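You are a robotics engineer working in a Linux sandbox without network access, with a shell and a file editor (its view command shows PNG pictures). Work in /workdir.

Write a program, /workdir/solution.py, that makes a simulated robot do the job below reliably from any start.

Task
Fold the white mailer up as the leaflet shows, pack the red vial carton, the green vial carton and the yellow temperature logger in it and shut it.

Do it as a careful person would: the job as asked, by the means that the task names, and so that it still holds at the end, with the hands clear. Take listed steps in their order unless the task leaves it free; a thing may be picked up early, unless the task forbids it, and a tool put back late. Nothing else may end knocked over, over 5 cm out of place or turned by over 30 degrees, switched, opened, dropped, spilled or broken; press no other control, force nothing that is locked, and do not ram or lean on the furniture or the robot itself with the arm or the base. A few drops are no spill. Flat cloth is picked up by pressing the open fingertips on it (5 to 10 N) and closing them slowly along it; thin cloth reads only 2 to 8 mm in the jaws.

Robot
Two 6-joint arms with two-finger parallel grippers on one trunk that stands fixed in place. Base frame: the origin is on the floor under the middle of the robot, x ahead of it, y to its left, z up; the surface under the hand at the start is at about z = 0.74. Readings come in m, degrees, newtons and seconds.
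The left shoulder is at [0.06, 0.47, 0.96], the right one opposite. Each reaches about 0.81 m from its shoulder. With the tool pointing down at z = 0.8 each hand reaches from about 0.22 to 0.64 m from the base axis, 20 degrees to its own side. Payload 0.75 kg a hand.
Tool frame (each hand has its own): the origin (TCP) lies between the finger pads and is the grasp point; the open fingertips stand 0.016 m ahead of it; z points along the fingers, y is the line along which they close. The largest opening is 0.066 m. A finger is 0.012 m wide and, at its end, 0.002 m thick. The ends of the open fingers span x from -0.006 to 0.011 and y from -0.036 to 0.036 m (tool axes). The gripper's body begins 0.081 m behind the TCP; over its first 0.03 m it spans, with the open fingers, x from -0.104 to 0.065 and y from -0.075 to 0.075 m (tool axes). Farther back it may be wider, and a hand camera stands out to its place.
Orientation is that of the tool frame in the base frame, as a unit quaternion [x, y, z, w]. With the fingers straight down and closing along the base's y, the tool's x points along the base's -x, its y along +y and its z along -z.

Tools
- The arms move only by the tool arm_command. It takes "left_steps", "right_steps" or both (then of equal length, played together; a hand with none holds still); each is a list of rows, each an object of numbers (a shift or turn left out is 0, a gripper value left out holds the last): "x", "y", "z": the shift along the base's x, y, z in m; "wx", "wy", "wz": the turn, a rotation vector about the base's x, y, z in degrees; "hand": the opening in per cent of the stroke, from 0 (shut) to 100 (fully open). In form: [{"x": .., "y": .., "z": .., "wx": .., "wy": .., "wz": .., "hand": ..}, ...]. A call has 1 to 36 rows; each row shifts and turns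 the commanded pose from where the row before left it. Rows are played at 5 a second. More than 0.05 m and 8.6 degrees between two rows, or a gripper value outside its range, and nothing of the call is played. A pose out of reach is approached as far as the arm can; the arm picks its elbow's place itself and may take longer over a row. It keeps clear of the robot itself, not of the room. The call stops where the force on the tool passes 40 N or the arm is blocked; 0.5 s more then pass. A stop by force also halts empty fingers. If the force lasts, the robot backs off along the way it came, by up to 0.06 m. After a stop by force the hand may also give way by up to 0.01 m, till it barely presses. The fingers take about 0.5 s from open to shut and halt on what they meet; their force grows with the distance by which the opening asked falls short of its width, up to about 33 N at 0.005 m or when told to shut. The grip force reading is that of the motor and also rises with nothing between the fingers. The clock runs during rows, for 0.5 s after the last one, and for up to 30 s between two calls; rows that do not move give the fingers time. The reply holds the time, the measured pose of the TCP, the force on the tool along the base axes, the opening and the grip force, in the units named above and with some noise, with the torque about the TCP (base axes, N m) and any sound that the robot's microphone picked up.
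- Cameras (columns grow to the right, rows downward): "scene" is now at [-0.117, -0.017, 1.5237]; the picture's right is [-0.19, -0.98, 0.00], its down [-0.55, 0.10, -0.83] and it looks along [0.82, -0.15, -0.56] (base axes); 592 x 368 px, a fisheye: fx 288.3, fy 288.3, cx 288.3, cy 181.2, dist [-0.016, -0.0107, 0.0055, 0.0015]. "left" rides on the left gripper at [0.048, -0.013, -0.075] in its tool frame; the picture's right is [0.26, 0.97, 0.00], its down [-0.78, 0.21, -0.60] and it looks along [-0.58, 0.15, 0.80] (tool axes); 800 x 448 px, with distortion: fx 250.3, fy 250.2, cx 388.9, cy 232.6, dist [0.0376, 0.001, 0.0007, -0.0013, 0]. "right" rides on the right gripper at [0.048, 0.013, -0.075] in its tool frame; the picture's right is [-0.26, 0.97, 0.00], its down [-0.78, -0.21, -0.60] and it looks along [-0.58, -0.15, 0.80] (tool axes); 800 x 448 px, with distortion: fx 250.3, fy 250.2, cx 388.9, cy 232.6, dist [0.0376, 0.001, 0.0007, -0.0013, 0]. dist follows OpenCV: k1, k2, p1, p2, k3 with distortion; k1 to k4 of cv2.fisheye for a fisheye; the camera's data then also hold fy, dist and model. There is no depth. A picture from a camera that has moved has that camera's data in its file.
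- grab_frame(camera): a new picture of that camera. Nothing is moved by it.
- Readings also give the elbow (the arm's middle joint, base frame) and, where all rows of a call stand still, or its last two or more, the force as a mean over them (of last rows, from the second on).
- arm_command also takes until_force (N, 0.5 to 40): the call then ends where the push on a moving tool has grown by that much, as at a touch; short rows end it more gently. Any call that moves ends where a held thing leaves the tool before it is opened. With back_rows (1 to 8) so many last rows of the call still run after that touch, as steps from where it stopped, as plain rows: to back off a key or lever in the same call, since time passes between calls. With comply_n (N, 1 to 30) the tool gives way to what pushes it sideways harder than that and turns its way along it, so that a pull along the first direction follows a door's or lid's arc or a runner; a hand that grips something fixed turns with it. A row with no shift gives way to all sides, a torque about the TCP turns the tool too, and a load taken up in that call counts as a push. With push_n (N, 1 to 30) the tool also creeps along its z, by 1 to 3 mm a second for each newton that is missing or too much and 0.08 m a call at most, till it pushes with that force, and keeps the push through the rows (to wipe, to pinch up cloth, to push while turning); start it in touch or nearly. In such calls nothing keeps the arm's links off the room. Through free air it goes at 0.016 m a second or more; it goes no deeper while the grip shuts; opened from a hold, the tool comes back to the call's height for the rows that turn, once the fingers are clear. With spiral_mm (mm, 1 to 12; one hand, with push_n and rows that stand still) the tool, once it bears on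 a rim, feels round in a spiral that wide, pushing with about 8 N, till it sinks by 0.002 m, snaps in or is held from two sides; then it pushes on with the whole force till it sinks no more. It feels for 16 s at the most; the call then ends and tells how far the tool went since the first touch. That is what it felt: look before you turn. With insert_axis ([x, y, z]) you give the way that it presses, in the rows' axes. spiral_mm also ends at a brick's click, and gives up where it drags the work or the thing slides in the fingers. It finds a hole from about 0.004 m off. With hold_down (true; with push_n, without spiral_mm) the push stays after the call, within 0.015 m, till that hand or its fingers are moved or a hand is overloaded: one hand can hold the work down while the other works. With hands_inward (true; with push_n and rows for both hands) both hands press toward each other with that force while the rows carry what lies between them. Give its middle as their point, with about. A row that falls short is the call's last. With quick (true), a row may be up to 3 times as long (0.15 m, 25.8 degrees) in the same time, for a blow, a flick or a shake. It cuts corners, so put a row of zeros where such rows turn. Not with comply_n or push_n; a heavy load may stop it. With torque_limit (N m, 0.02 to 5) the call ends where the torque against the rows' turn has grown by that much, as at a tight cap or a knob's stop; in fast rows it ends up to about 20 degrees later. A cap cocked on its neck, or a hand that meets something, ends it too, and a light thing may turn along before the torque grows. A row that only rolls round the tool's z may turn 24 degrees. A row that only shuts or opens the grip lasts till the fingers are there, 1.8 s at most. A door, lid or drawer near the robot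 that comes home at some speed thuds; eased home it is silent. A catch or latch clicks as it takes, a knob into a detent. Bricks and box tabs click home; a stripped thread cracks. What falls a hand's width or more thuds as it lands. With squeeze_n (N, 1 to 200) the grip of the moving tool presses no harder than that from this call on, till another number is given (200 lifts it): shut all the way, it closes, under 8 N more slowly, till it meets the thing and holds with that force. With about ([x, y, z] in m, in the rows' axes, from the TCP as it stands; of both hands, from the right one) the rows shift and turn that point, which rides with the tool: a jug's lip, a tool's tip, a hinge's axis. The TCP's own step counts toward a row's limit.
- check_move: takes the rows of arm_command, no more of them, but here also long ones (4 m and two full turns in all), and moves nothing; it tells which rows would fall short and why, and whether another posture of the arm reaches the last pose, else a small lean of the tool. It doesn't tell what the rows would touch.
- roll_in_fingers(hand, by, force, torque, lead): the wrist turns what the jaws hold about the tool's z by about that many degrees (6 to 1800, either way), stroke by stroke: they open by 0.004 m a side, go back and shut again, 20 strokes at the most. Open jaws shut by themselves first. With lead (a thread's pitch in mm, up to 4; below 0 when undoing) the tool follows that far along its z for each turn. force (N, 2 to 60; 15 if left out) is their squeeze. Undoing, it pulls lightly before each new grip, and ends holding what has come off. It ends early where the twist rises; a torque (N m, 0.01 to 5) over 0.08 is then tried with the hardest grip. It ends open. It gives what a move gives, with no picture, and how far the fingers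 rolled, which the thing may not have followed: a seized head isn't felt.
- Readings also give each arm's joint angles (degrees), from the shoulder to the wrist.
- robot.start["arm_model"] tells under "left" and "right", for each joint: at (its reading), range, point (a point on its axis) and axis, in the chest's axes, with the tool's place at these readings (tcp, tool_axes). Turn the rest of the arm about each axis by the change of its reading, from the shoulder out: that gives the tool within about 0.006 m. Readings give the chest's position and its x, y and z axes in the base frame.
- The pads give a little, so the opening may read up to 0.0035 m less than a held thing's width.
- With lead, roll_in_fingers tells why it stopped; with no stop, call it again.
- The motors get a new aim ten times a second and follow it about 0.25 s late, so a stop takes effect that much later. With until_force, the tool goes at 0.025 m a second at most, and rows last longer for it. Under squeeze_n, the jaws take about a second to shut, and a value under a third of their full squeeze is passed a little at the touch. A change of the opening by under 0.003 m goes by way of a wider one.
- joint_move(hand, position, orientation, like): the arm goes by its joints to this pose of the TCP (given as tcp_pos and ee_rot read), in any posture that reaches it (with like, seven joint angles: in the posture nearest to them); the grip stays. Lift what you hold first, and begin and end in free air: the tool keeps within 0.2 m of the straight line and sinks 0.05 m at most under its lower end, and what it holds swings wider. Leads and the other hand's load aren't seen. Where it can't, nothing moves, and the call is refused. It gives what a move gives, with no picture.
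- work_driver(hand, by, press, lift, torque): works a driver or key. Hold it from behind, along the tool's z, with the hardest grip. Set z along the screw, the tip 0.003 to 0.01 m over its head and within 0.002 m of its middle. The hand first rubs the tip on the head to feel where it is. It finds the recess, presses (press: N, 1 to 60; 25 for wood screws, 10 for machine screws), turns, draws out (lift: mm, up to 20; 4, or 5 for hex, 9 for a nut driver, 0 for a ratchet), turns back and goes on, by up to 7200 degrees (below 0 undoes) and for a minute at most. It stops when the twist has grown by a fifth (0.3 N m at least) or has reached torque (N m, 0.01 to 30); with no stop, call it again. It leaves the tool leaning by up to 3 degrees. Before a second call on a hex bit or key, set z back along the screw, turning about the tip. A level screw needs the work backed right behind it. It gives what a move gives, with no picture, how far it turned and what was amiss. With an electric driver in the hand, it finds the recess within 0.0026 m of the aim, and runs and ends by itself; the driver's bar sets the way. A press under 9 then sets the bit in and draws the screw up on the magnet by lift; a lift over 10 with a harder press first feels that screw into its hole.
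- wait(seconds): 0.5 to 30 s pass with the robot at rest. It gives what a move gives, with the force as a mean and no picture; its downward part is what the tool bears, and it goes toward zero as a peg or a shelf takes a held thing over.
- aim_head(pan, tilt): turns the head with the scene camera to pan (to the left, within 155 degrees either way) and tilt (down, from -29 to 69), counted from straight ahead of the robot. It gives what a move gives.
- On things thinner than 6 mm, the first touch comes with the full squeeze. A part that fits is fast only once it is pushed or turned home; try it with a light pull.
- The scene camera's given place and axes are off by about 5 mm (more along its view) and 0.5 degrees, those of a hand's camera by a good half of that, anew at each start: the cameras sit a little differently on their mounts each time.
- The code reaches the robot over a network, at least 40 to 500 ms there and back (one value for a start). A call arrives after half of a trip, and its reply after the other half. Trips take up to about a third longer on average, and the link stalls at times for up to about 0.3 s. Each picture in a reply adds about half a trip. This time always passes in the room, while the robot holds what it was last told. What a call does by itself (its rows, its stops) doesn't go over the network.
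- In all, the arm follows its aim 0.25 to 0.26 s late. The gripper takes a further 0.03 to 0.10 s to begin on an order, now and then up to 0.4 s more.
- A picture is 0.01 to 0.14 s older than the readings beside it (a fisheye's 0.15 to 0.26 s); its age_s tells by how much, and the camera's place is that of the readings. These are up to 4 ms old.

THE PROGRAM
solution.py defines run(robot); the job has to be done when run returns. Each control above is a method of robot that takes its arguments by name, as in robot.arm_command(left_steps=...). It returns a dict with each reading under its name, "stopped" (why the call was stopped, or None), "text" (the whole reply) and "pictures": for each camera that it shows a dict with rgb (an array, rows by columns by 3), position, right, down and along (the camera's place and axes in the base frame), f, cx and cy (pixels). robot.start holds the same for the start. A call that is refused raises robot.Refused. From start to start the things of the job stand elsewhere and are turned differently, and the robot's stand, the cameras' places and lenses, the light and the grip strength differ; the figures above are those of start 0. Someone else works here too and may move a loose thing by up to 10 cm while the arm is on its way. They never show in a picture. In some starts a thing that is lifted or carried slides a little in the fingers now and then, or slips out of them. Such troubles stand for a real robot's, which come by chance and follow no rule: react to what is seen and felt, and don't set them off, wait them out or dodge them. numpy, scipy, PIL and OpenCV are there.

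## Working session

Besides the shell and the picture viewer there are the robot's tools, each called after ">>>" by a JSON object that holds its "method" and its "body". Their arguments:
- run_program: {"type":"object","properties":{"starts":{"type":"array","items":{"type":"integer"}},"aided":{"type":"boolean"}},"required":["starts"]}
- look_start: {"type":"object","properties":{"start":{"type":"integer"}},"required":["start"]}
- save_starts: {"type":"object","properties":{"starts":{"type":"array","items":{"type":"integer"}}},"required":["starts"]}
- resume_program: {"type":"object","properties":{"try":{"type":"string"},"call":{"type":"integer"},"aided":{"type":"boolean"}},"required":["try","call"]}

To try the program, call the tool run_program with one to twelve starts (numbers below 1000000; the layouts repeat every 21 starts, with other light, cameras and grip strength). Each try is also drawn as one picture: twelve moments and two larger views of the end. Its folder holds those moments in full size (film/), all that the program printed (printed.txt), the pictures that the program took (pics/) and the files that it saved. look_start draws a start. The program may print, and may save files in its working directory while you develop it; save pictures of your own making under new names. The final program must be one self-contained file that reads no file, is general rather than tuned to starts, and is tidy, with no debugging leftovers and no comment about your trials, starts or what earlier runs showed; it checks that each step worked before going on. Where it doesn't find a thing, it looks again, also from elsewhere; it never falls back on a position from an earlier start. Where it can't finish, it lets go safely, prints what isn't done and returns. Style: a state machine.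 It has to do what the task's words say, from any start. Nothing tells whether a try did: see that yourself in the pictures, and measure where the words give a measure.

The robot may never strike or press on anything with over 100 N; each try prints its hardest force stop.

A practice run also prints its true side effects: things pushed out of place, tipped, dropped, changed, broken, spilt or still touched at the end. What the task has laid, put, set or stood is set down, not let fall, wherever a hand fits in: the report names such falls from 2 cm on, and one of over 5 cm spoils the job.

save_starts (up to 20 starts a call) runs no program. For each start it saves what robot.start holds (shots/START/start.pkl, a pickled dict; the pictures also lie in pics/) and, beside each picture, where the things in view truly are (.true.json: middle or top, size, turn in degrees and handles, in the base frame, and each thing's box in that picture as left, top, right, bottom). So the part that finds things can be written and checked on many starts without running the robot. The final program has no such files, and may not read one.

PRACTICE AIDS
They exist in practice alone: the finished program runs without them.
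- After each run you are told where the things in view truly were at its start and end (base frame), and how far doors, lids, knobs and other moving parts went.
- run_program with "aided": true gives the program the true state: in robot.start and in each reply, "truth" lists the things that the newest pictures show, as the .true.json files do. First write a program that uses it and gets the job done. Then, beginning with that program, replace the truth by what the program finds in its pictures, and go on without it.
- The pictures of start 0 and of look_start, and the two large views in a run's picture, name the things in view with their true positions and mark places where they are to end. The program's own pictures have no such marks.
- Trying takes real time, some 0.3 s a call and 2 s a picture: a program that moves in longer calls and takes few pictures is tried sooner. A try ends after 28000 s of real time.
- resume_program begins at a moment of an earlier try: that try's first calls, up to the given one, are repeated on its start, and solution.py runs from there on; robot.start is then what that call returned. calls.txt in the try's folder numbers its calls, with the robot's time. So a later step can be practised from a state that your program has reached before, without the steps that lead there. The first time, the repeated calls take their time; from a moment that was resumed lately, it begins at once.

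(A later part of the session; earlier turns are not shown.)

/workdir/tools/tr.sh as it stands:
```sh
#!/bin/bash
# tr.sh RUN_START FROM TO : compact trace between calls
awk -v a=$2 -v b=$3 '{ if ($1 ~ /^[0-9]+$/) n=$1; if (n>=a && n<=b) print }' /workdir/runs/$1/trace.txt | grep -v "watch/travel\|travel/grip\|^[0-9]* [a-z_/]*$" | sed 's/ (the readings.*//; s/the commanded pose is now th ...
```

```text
truly, parts that move: white mailer right outer wall turns from 90 (shut) to 0 (open) degrees: -0 at the start, -2 to 90.3 on the way, 89.6 at the end; white mailer right front ear turns from 90 (shut) to 0 (open) degrees: -0 at the start, -78.3 to 172 on the way, 89.5 at the end; white mailer right wall top turns from 90 (shut) to 0 (open) degrees: 0 at the start, -0.2 to 99 on the way, 93.4 at the end; white mailer front wall turns from 90 (shut) to 0 (open) degrees: 0 at the start, 0 to 163.1 on the way, 89 at the end; white mailer right back ear turns from 90 (shut) to 0 (open) degrees: 0 at the start, -74.8 to 172 on the way, 89.5 at the end; white mailer right inner wall turns from 90 (shut) to 0 (open) degrees: 0 at the start, 0 to 110 on the way, 86 at the end; white mailer back wall turns from 90 (shut) to 0 (open) degrees: -0 at the start, -0 to 162.1 on the way, 90.3 at the end; white mailer left front ear turns from 90 (shut) to 0 (open) degrees: -0 at the start, -78.3 to 172 on the way, 89.5 at the end
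front wall: stopped in row 8 (right hand): the force on the tool passed its limit at 40 N
@263 left side: the left outer panel stands at 80 degrees
@544 END shut 847 Router=90 Rfe=90 Rtop=93 front=89 Rbe=90 Rinner=86 back=90 Lfe=90 Linner=86 Ltop=93 Louter=90 Rwing=91 lid=92 Lwing=91 Lbe=90 tuck=87 cpu 66

start 20: the program ran to its end; ended at 1360 s after 909 calls; force stops 4, the hardest at 40 N; side effects: none; picture: runs/089_start20/film.png
truly, at the start (base frame, m): white mailer middle [0.279, -0.088, 0.741], turned -56.0 degrees; red vial carton middle [0.24, 0.24, 0.756], turned -61.0 degrees; white mailer inside top [0.282, -0.086, 0.743], turned -56.0 degrees; green vial carton middle [0.397, 0.252, 0.756], turned -93.0 degrees; yellow temperature logger middle [0.439, -0.444, 0.749], turned -76.0 degrees; white mailer left lid wing middle [0.36, 0.094, 0.741], turned to 0.0 degrees (shut 90.0, open 0.0); white mailer tuck flap middle [0.486, 0.052, 0.741], turned to -0.0 degrees (shut 90.0, open 0.0); white mailer right outer wall middle [0.349, -0.192, 0.741], turned to -0.0 degrees (shut 90.0, open 0.0); white mailer lid middle [0.419, 0.007, 0.741], turned to -0.0 degrees (shut 90.0, open 0.0); white mailer left back ear middle [0.285, 0.053, 0.741], turned to 0.0 degrees (shut 90.0, open 0.0); white mailer right wall top middle [0.368, -0.221, 0.741], turned to 0.0 degrees (shut 90.0, open 0.0); white mailer right back ear middle [0.412, -0.135, 0.741], turned to 0.0 degrees (shut 90.0, open 0.0); white mailer right front ear middle [0.273, -0.229, 0.741], turned to -0.0 degrees (shut 90.0, open 0.0); white mailer back wall middle [0.35, -0.04, 0.741], turned to -0.0 degrees (shut 90.0, open 0.0); white mailer front wall middle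 [0.208, -0.136, 0.741], turned to 0.0 degrees (shut 90.0, open 0.0); white mailer right inner wall middle [0.388, -0.249, 0.741], turned to 0.0 degrees (shut 90.0, open 0.0)
truly, at the end (base frame, m): white mailer left wall top middle [0.362, 0.073, 0.804], turned to 93.7 degrees (shut 90.0, open 0.0); white mailer right wall top middle [0.373, -0.107, 0.804], turned to 92.8 degrees (shut 90.0, open 0.0); white mailer left outer wall middle [0.362, 0.076, 0.773], turned to 89.6 degrees (shut 90.0, open 0.0); white mailer left lid wing middle [0.363, 0.065, 0.779], turned to 89.0 degrees (shut 90.0, open 0.0); white mailer left inner wall middle [0.362, 0.069, 0.773], turned to 85.6 degrees (shut 90.0, open 0.0); white mailer right outer wall middle [0.373, -0.11, 0.773], turned to 89.6 degrees (shut 90.0, open 0.0); white mailer right lid wing middle [0.373, -0.099, 0.779], turned to 89.0 degrees (shut 90.0, open 0.0); white mailer right inner wall middle [0.372, -0.103, 0.773], turned to 86.6 degrees (shut 90.0, open 0.0); white mailer lid middle [0.368, -0.017, 0.802], turned to 91.0 degrees (shut 90.0, open 0.0); white mailer back wall middle [0.421, -0.014, 0.773], turned to 91.2 degrees (shut 90.0, open 0.0); white mailer front wall middle [0.313, -0.02, 0.773], turned to 89.2 degrees (shut 90.0, open 0.0)
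truly, parts that move: white mailer left lid wing turns from 90 (shut) to 0 (open) degrees: 0 at the start, -14.3 to 172 on the way, 89 at the end; white mailer tuck flap turns from 90 (shut) to 0 (open) degrees: -0 at the start, -1.3 to 121.6 on the way, 88.6 at the end; white mailer right outer wall turns from 90 (shut) to 0 (open) degrees: -0 at the start, -2.6 to 90.3 on the way, 89.6 at the end; white mailer lid turns from 90 (shut) to 0 (open) degrees: -0 at the start, -89.4 to 91 on the way, 91 at the end; white mailer left back ear turns from 90 (shut) to 0 (open) degrees: 0 at the start, -77.4 to 172 on the way, 89.5 at the end; white mailer right wall top turns from 90 (shut) to 0 (open) degrees: 0 at the start, -0.5 to 98.6 on the way, 92.8 at the end; white mailer right back ear turns from 90 (shut) to 0 (open) degrees: 0 at the start, -77.4 to 172 on the way, 89.5 at the end; white mailer right front ear turns from 90 (shut) to 0 (open) degrees: -0 at the start, -78.1 to 172 on the way, 89.5 at the end
back wall: stopped in row 3 (right hand): the force on the tool passed its limit at 40 N
@30 back wall: stopped in row 5 (right hand): the force on the tool passed its limit at 40 N
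@56 back wall: stopped in row 4 (right hand): the force on the tool passed its limit at 40 N
@82 back wall: stopped in row 7 (right hand): the force on the tool passed its limit at 40 N
@107 shut: the lid panel stands at 67 degrees
@873 END shut 909 Lwing=89 tuck=89 Router=90 lid=91 Lbe=90 Rtop=93 Rbe=90 Rfe=90 back=91 front=89 Rinner=87 Rwing=89 Louter=90 Ltop=94 Linner=86 Lfe=90 cpu 88

start 26: the program ran to its end; ended at 918 s after 590 calls; force stops 5, the hardest at 40 N; side effects: none; picture: runs/089_start26/film.png
truly, at the start (base frame, m): white mailer middle [0.332, -0.025, 0.741], turned -112.0 degrees; red vial carton middle [0.313, 0.259, 0.756], turned -118.0 degrees; white mailer inside top [0.336, -0.027, 0.743], turned -112.0 degrees; green vial carton middle [0.524, 0.234, 0.756], turned -89.0 degrees; yellow temperature logger middle [0.484, -0.469, 0.749], turned -127.0 degrees; white mailer right back ear middle [0.369, -0.162, 0.741], turned to 0.0 degrees (shut 90.0, open 0.0); white mailer left inner wall middle [0.404, 0.155, 0.741], turned to 0.0 degrees (shut 90.0, open 0.0); white mailer left wall top middle [0.391, 0.123, 0.741], turned to 0.0 degrees (shut 90.0, open 0.0); white mailer right lid wing middle [0.451, -0.186, 0.741], turned to 0.0 degrees (shut 90.0, open 0.0); white mailer left outer wall middle [0.379, 0.091, 0.741], turned to -0.0 degrees (shut 90.0, open 0.0); white mailer left front ear middle [0.296, 0.111, 0.741], turned to -0.0 degrees (shut 90.0, open 0.0); white mailer right outer wall middle [0.286, -0.142, 0.741], turned to -0.0 degrees (shut 90.0, open 0.0); white mailer right wall top middle [0.273, -0.174, 0.741], turned to 0.0 degrees (shut 90.0, open 0.0); white mailer back wall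 middle [0.412, -0.057, 0.741], turned to -0.0 degrees (shut 90.0, open 0.0); white mailer right inner wall middle [0.261, -0.206, 0.741], turned to 0.0 degrees (shut 90.0, open 0.0); white mailer lid middle [0.49, -0.088, 0.741], turned to -0.0 degrees (shut 90.0, open 0.0)
truly, at the end (base frame, m): white mailer middle [0.388, -0.04, 0.741], turned -90.0 degrees; red vial carton middle [0.258, 0.311, 0.756], turned -179.0 degrees; white mailer inside top [0.392, -0.04, 0.743], turned -90.0 degrees; green vial carton middle [0.525, 0.312, 0.756], turned -180.0 degrees; yellow temperature logger middle [0.484, -0.469, 0.749], turned -127.0 degrees; white mailer right wall top middle [0.388, -0.13, 0.805], turned to 79.7 degrees (shut 90.0, open 0.0); white mailer right inner wall middle [0.388, -0.126, 0.775], turned to 99.5 degrees (shut 90.0, open 0.0); white mailer right outer wall middle [0.388, -0.133, 0.773], turned to 89.6 degrees (shut 90.0, open 0.0); white mailer right back ear middle [0.418, -0.13, 0.772], turned to 89.5 degrees (shut 90.0, open 0.0); white mailer front wall middle [0.333, -0.04, 0.773], turned to 89.4 degrees (shut 90.0, open 0.0); white mailer lid middle [0.48, -0.04, 0.841], turned to -45.6 degrees (shut 90.0, open 0.0); white mailer back wall middle [0.442, -0.04, 0.773], turned to 89.8 degrees (shut 90.0, open 0.0); white mailer left inner wall middle [0.387, 0.152, 0.759], turned to 4.5 degrees (shut 90.0, open 0.0); white mailer left wall top middle [0.388, 0.119, 0.749], turned to 5.0 degrees (shut 90.0, open 0.0); white mailer left front ear middle [0.357, 0.05, 0.772], turned to 90.4 degrees (shut 90.0, open 0.0); white mailer left back ear middle [0.418, 0.05, 0.772], turned to 90.5 degrees (shut 90.0, open 0.0)
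truly, parts that move: white mailer right back ear turns from 90 (shut) to 0 (open) degrees: 0 at the start, -77.6 to 172 on the way, 89.5 at the end; white mailer left inner wall turns from 90 (shut) to 0 (open) degrees: 0 at the start, -0.1 to 15.2 on the way, 4.5 at the end; white mailer left wall top turns from 90 (shut) to 0 (open) degrees: 0 at the start, -0.1 to 17.5 on the way, 5 at the end; white mailer right lid wing turns from 90 (shut) to 0 (open) degrees: 0 at the start, 0 to 7.5 on the way, 1 at the end; white mailer left outer wall turns from 90 (shut) to 0 (open) degrees: -0 at the start, -0.1 to 26.6 on the way, 6.4 at the end; white mailer left front ear turns from 90 (shut) to 0 (open) degrees: -0 at the start, -78.5 to 172 on the way, 90.4 at the end; white mailer right outer wall turns from 90 (shut) to 0 (open) degrees: -0 at the start, -2.2 to 90.3 on the way, 89.6 at the end; white mailer right wall top turns from 90 (shut) to 0 (open) degrees: 0 at the start, -0.4 to 98.1 on the way, 79.7 at the end
left side: stopped in row 4 (left hand): the force on the tool passed its limit at 40 N
@466 left side: stopped in row 4 (left hand): the force on the tool passed its limit at 40 N
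@495 left side: stopped in row 6 (left hand): the force on the tool passed its limit at 40 N
@525 left side: stopped in row 6 (left hand): the force on the tool passed its limit at 40 N
@553 left side: stopped in row 4 (left hand): the force on the tool passed its limit at 40 N
not done: left side, set sides, right wing, left wing, red carton, green carton, logger, shut
END left side 590 Rbe=90 Linner=4 Ltop=5 Rwing=1 Louter=6 Lfe=90 Router=90 Rtop=80 back=90 Rinner=100 lid=-46 Rfe=90 tuck=-1 front=89 Lbe=90 Lwing=5 cpu 51

start 30: the program ran to its end; ended at 1040 s after 776 calls; force stops 0; side effects: none; picture: runs/089_start30/film.png
truly, at the start (base frame, m): white mailer middle [0.328, -0.036, 0.741], turned -112.0 degrees; red vial carton middle [0.37, 0.25, 0.756], turned -116.0 degrees; white mailer inside top [0.332, -0.037, 0.743], turned -112.0 degrees; green vial carton middle [0.484, 0.282, 0.756], turned -93.0 degrees; yellow temperature logger middle [0.452, -0.354, 0.749], turned -72.0 degrees; white mailer right outer wall middle [0.281, -0.151, 0.741], turned to -0.0 degrees (shut 90.0, open 0.0); white mailer right back ear middle [0.363, -0.173, 0.741], turned to 0.0 degrees (shut 90.0, open 0.0); white mailer right wall top middle [0.267, -0.184, 0.741], turned to 0.0 degrees (shut 90.0, open 0.0); white mailer left inner wall middle [0.402, 0.144, 0.741], turned to 0.0 degrees (shut 90.0, open 0.0); white mailer left wall top middle [0.389, 0.112, 0.741], turned to 0.0 degrees (shut 90.0, open 0.0); white mailer right inner wall middle [0.254, -0.215, 0.741], turned to 0.0 degrees (shut 90.0, open 0.0); white mailer back wall middle [0.408, -0.069, 0.741], turned to -0.0 degrees (shut 90.0, open 0.0); white mailer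 left outer wall middle [0.376, 0.08, 0.741], turned to -0.0 degrees (shut 90.0, open 0.0); white mailer right front ear middle [0.207, -0.109, 0.741], turned to -0.0 degrees (shut 90.0, open 0.0); white mailer left front ear middle [0.294, 0.101, 0.741], turned to -0.0 degrees (shut 90.0, open 0.0); white mailer right lid wing middle [0.445, -0.198, 0.741], turned to 0.0 degrees (shut 90.0, open 0.0)
truly, at the end (base frame, m): white mailer left wall top middle [0.361, 0.076, 0.804], turned to 93.5 degrees (shut 90.0, open 0.0); white mailer right wall top middle [0.359, -0.105, 0.805], turned to 83.8 degrees (shut 90.0, open 0.0); white mailer left outer wall middle [0.361, 0.079, 0.773], turned to 89.6 degrees (shut 90.0, open 0.0); white mailer left lid wing middle [0.363, 0.068, 0.781], turned to 89.8 degrees (shut 90.0, open 0.0); white mailer left inner wall middle [0.361, 0.072, 0.773], turned to 85.8 degrees (shut 90.0, open 0.0); white mailer right outer wall middle [0.359, -0.108, 0.773], turned to 89.6 degrees (shut 90.0, open 0.0); white mailer right lid wing middle [0.361, -0.097, 0.781], turned to 89.5 degrees (shut 90.0, open 0.0); white mailer right inner wall middle [0.359, -0.101, 0.774], turned to 95.5 degrees (shut 90.0, open 0.0); white mailer lid middle [0.362, -0.014, 0.805], turned to 90.1 degrees (shut 90.0, open 0.0); white mailer tuck flap middle [0.31, -0.014, 0.777], turned to 89.6 degrees (shut 90.0, open 0.0); white mailer front wall middle [0.306, -0.014, 0.773], turned to 90.6 degrees (shut 90.0, open 0.0); white mailer back wall middle [0.414, -0.015, 0.773], turned to 89.8 degrees (shut 90.0, open 0.0)
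truly, parts that move: white mailer right outer wall turns from 90 (shut) to 0 (open) degrees: -0 at the start, -2 to 90.4 on the way, 89.6 at the end; white mailer right back ear turns from 90 (shut) to 0 (open) degrees: 0 at the start, -73.2 to 172 on the way, 89.5 at the end; white mailer right wall top turns from 90 (shut) to 0 (open) degrees: 0 at the start, -0.4 to 98.1 on the way, 83.8 at the end; white mailer left inner wall turns from 90 (shut) to 0 (open) degrees: 0 at the start, 0 to 108.7 on the way, 85.8 at the end; white mailer left wall top turns from 90 (shut) to 0 (open) degrees: 0 at the start, -0.1 to 98 on the way, 93.5 at the end; white mailer right inner wall turns from 90 (shut) to 0 (open) degrees: 0 at the start, 0 to 109.1 on the way, 95.5 at the end; white mailer back wall turns from 90 (shut) to 0 (open) degrees: -0 at the start, -0 to 161.4 on the way, 89.8 at the end; white mailer left outer wall turns from 90 (shut) to 0 (open) degrees: -0 at the start, -0.1 to 90.3 on the way, 89.6 at the end
back wall: stopped in row 5 (right hand): the held thing left the tool
@121 END shut 776 Router=90 Rbe=90 Rtop=84 Linner=86 Ltop=94 Rinner=96 back=90 Louter=90 Rfe=90 Lfe=90 Rwing=90 front=91 lid=90 Lbe=90 Lwing=90 tuck=90 cpu 56

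start 31: the program ran to its end; ended at 1261 s after 808 calls; force stops 0; side effects: none; picture: runs/089_start31/film.png
truly, at the start (base frame, m): white mailer middle [0.295, -0.059, 0.741], turned -104.0 degrees; red vial carton middle [0.304, 0.249, 0.756], turned -121.0 degrees; white mailer inside top [0.299, -0.06, 0.743], turned -104.0 degrees; green vial carton middle [0.417, 0.26, 0.756], turned -78.0 degrees; yellow temperature logger middle [0.429, -0.432, 0.749], turned -84.0 degrees; white mailer left inner wall middle [0.343, 0.129, 0.741], turned to 0.0 degrees (shut 90.0, open 0.0); white mailer left wall top middle [0.334, 0.096, 0.741], turned to 0.0 degrees (shut 90.0, open 0.0); white mailer left outer wall middle [0.326, 0.062, 0.741], turned to -0.0 degrees (shut 90.0, open 0.0); white mailer left back ear middle [0.404, 0.031, 0.741], turned to 0.0 degrees (shut 90.0, open 0.0); white mailer left lid wing middle [0.485, 0.001, 0.741], turned to 0.0 degrees (shut 90.0, open 0.0); white mailer left front ear middle [0.241, 0.072, 0.741], turned to -0.0 degrees (shut 90.0, open 0.0); white mailer right back ear middle [0.348, -0.19, 0.741], turned to 0.0 degrees (shut 90.0, open 0.0); white mailer right lid wing middle [0.433, -0.203, 0.741], turned to 0.0 degrees (shut 90.0, open 0.0); white mailer back wall middle [0.378, -0.08, 0.741], turned to -0.0 degrees (shut 90.0, open 0.0); white mailer right outer wall middle [0.264, -0.18, 0.741], turned to -0.0 degrees (shut 90.0, open 0.0); white mailer right wall top middle [0.255, -0.214, 0.741], turned to 0.0 degrees (shut 90.0, open 0.0)
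truly, at the end (base frame, m): white mailer middle [0.531, -0.195, 0.741], turned -97.0 degrees; red vial carton middle [0.536, -0.255, 0.759], turned 2.0 degrees; white mailer inside top [0.535, -0.195, 0.743], turned -97.0 degrees; green vial carton middle [0.541, -0.134, 0.759], turned 173.0 degrees; yellow temperature logger middle [0.534, -0.189, 0.752], turned 171.0 degrees; white mailer tuck flap middle [0.508, -0.192, 0.895], turned to 64.1 degrees (shut 90.0, open 0.0); white mailer right lid wing middle [0.531, -0.278, 0.839], turned to 89.6 degrees (shut 90.0, open 0.0); white mailer right inner wall middle [0.521, -0.281, 0.774], turned to 92.9 degrees (shut 90.0, open 0.0); white mailer front wall middle [0.477, -0.189, 0.773], turned to 89.0 degrees (shut 90.0, open 0.0); white mailer lid middle [0.561, -0.198, 0.85], turned to 30.0 degrees (shut 90.0, open 0.0); white mailer left lid wing middle [0.55, -0.114, 0.839], turned to 89.7 degrees (shut 90.0, open 0.0); white mailer back wall middle [0.585, -0.201, 0.773], turned to 88.9 degrees (shut 90.0, open 0.0); white mailer left wall top middle [0.541, -0.105, 0.804], turned to 92.2 degrees (shut 90.0, open 0.0); white mailer left inner wall middle [0.541, -0.109, 0.773], turned to 87.2 degrees (shut 90.0, open 0.0); white mailer left outer wall middle [0.542, -0.102, 0.773], turned to 89.6 degrees (shut 90.0, open 0.0); leaflet middle [0.709, -0.12, 0.873], turned -88.0 degrees
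truly, parts that move: white mailer left inner wall turns from 90 (shut) to 0 (open) degrees: 0 at the start, -0.1 to 109.6 on the way, 87.2 at the end; white mailer left wall top turns from 90 (shut) to 0 (open) degrees: 0 at the start, -0.1 to 98.2 on the way, 92.2 at the end; white mailer left outer wall turns from 90 (shut) to 0 (open) degrees: -0 at the start, -0.1 to 90.3 on the way, 89.6 at the end; white mailer left back ear turns from 90 (shut) to 0 (open) degrees: 0 at the start, -74.7 to 172 on the way, 89.5 at the end; white mailer left lid wing turns from 90 (shut) to 0 (open) degrees: 0 at the start, -12.2 to 172 on the way, 89.7 at the end; white mailer left front ear turns from 90 (shut) to 0 (open) degrees: -0 at the start, -77.7 to 172 on the way, 89.5 at the end; white mailer right back ear turns from 90 (shut) to 0 (open) degrees: 0 at the start, -74.7 to 172 on the way, 89.5 at the end; white mailer right lid wing turns from 90 (shut) to 0 (open) degrees: 0 at the start, -4.9 to 172 on the way, 89.6 at the end
back wall: the yellow temperature logger is not held properly
@102 shut: the mailer is not where and how it should be
@786 shut: the mailer is not where and how it should be
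@791 shut: the mailer is not where and how it should be
@796 shut: the mailer is not where and how it should be
@801 shut: the mailer is not where and how it should be
not done: shut
END shut 808 Linner=87 Ltop=92 Louter=90 Lbe=90 Lwing=90 Lfe=90 Rbe=90 Rwing=90 back=89 Router=90 Rtop=86 Rinner=93 lid=30 tuck=64 front=89 Rfe=90 cpu 107
```

```bash
cd /workdir; cat > tools/tq.sh <<'E'
#!/bin/bash
/workdir/tools/tr.sh $1 $2 $3 300 | grep -v "${4:-XXXX}" | sed 's/ \(Ltop\|Rtop\|Linner\|Rinner\)[:=][-+0-9]*//g; s/ \[\(red\|green\|yellow\)[^]]*\]//g' | cut -c1-170
E
chmod +x tools/tq.sh; for s in 12 15 31; do echo "---- $s"; N=$(grep "^== shut" runs/089_start$s/trace.txt | head -1 | sed 's/.*@\([0-9]*\).*/\1/'); tools/tq.sh 089_start$s $((N+12)) $((N+45)) "hold_ridge\|catch_tuck/travel\|leave_ridge\|back_off"; done
```

```text
---- 12
796 shut/catch_tuck R 164,-2,137 off 1,-2,-13 F 26,13,-2 w51.1 lid=-51 tuck=65
797 catch_tuck/settle R 162,1,140 off -1,1,-10 F 27,14,-4 w51.1 lid=-50
798 shut/catch_tuck R 17,5,151 off -0,1,-2 F 12,8,-2 w52.0 lid=18 tuck=83
799 shut/catch_tuck L -23,76,66 off -1,0,-3 F -2,1,15 w24.7 R 12,9,140 off -2,2,-0 F -12,-9,5 w41.1 tuck=117
  #68 q0.93 box 368,-6,5 moved 6,-0,-2 lid=21 tuck=112 ERR 4,-1,0.1
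809 back_up/travel L 16,257,274 off 2,2,63 F -1,-1,-7 w0.0 lid=20
810 back_up/travel L 83,28,72 off 67,-228,-202 F -16,9,4 w0.0
811 shut/back_up L 67,24,39 off -1,-0,-3 F 3,-2,2 w0.0
812 back_up/settle L 68,23,41 off 0,-1,-1 F -9,5,-1 w0.0 R 8,11,140 off -0,3,-0 F -4,-4,5 w40.8
813 back_up/settle L 68,25,42 off 0,1,-0 F -1,-1,-2 w0.0
814 shut/back_up L 60,25,32 off -0,1,-10 F 16,-8,-8 w0.0
815 shut/seat_lid L 60,24,33 off -0,0,-9 F 14,-7,-9 w0.0 R -28,15,88 off -2,4,2 F -1,0,7 w41.3 [white 368,-4,1,-86,0] lid=64 tuck=115
816 shut/seat_lid L 60,24,34 off -0,0,-8 F 11,-6,-7 w0.0 R -36,13,89 off 15,3,26 F -6,-13,21 w56.0 [white 364,-4,1,-86,0] lid=65 tuck=105
817 shut/seat_lid R -49,9,115 off 2,-1,-7 F 1,1,-8 w55.4 [white 352,-8,1,-86,0]
818 shut/let_go R -49,9,116 off 2,-1,-7 F 2,2,-7 w55.4
819 shut/let_go L 73,54,100 off -2,0,-10 F 16,-9,-6 w0.0 R -49,9,117 off 2,-1,-6 F 2,2,-7 w55.4
---- 15
729 shut/catch_tuck R 163,1,151 off 1,-0,-3 F 5,3,5 w47.1 tuck=57
730 catch_tuck/settle R 161,2,146 off -1,0,-7 F 18,9,-1 w47.1 lid=-49 tuck=64
731 shut/catch_tuck R 19,4,154 off 1,1,1 F 11,7,-2 w52.2 lid=21 tuck=77
732 shut/catch_tuck R 12,8,140 off -2,0,0 F -12,-8,5 w41.3 tuck=114
  #62 q0.92 box 372,-8,-2 moved 3,2,-1 lid=23 tuck=111 ERR 6,-0,-0.1
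742 back_up/travel L -9,259,347 off 5,2,145 F 1,-2,-6 w0.2
743 back_up/travel L 84,27,70 off 93,-232,-276 F -18,10,5 w0.2 R 11,8,140 off -0,1,0 F -4,-3,4 w41.0
744 shut/back_up L 68,24,41 off -0,0,-1 F 12,-6,-4 w0.2
745 back_up/settle L 66,24,41 off -2,-0,-1 F 7,-5,-3 w0.2
746 back_up/settle L 72,24,44 off 4,-0,2 F 4,-3,-2 w0.2
747 shut/back_up L 61,25,33 off 1,1,-9 F 19,-10,-2 w0.2
748 shut/seat_lid R -28,15,88 off -2,3,3 F 1,3,6 w41.6 lid=62 tuck=118
749 shut/seat_lid L 58,24,33 off -2,-0,-9 F 14,-7,-7 w0.2 R -39,15,90 off 11,5,27 F -6,-12,22 w56.0 [white 360,-5,1,-93,0] lid=66 tuck=105
750 shut/seat_lid R -47,9,122 off 4,-1,-0 F 3,3,-7 w55.4 [white 353,-9,1,-93,0]
751 shut/let_go R -48,9,122 off 3,-1,-1 F 2,2,-7 w55.4
752 shut/let_go L 74,55,100 off -1,1,-10 F 16,-9,-6 w0.2 R -48,9,122 off 3,-1,-1 F 2,3,-7 w55.4
  #63 q0.96 box 358,-10,-2 moved -13,-2,-0 lid=66 tuck=115 ERR 5,-1,0.3 tuck:+10
!! the lid panel stands at 66 degrees
== shut @761 t1034
---- 31
754 shut/catch_tuck R 157,2,155 off -2,-0,-3 F 4,2,4 w47.0
755 catch_tuck/settle R 158,3,156 off -1,0,-2 F 11,7,-2 w47.0
756 shut/catch_tuck R 18,4,152 off 1,1,-2 F 11,8,-3 w51.7 lid=26 tuck=66
757 shut/catch_tuck R 11,7,139 off -3,-1,-0 F -12,-9,6 w40.8 tuck=110
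  #64 q0.91 box 371,-10,-3 moved 6,3,-0 lid=24 tuck=107 ERR 6,-1,-0.3
767 back_up/travel L -24,261,275 off -2,1,64 F -0,-1,-9 w0.0
768 back_up/travel L 83,27,71 off 107,-233,-203 F -22,13,6 w0.0 R 8,5,140 off -0,0,0 F -4,-2,5 w40.6
769 shut/back_up L 65,25,37 off -3,1,-5 F 19,-10,-6 w0.0
770 back_up/settle L 67,26,37 off -1,2,-5 F -4,2,-4 w0.0 [white 366,-9,1,-93,0]
771 back_up/settle L 67,24,39 off -1,0,-3 F -5,3,-4 w0.0
772 shut/back_up L 58,27,29 off -2,3,-13 F 23,-13,-10 w0.0
773 shut/seat_lid R -27,13,88 off -1,2,2 F -0,1,7 w41.2 lid=64 tuck=115
774 shut/seat_lid R -40,16,89 off 11,6,26 F -7,-14,21 w55.6 [white 360,-2,1,-92,0] back=89 lid=68 tuck=102
775 shut/seat_lid R -47,8,119 off 4,-1,-4 F 2,2,-5 w55.2 [white 347,-7,1,-92,0] lid=48 tuck=81
776 shut/let_go L 57,25,31 off -3,1,-11 F 13,-8,-8 w0.0 R -47,8,119 off 3,-2,-4 F 2,2,-6 w54.8
777 shut/let_go L 73,56,96 off -2,2,-14 F 12,-7,-6 w0.0 R -47,9,120 off 4,-1,-3 F 2,1,-6 w54.8
```

```bash
cd /workdir; ls dev tools t | head -100; wc -l dev/*.py; for s in 12 15 31 20 13 14; do echo $s; grep "^== shut" runs/089_start$s/trace.txt; done
```

```text
dev:
calib.py
debug.py
kin.py
model.py
moves.py
parts.txt
rig.py
steps.py
track.py
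view.py

t:
reorder.py
wing1.py

tools:
ang.py
build.py
cal.py
ck.py
common.py
dry.py
ds.py
ed.py
fric.py
geo.py
grip.py
lint.py
mont.py
ov.py
parts.py
rect.py
summ.py
t1.py
t2.py
t3.py
t4.py
t5.py
t6.py
t7.py
t8.py
t9.py
takes.py
ti.py
tips.py
top.py
tq.sh
tr.sh
tt.py
tv.py
vis0.py
walls.py
    37 dev/calib.py
   198 dev/debug.py
   118 dev/kin.py
   131 dev/model.py
   555 dev/moves.py
   437 dev/rig.py
   405 dev/steps.py
   338 dev/track.py
   165 dev/view.py
  2384 total
12
== shut @779 t1167
== shut @828 t1246
== shut @865 t1302
== shut @902 t1361
== shut @932 t1408
15
== shut @713 t965
== shut @761 t1034
== shut @798 t1087
== shut @841 t1148
== shut @860 t1174
31
== shut @737 t1120
== shut @786 t1197
== shut @791 t1206
== shut @796 t1220
== shut @801 t1233
20
== shut @827 t1230
== shut @873 t1306
13
== shut @742 t1248
14
== shut @674 t904
```

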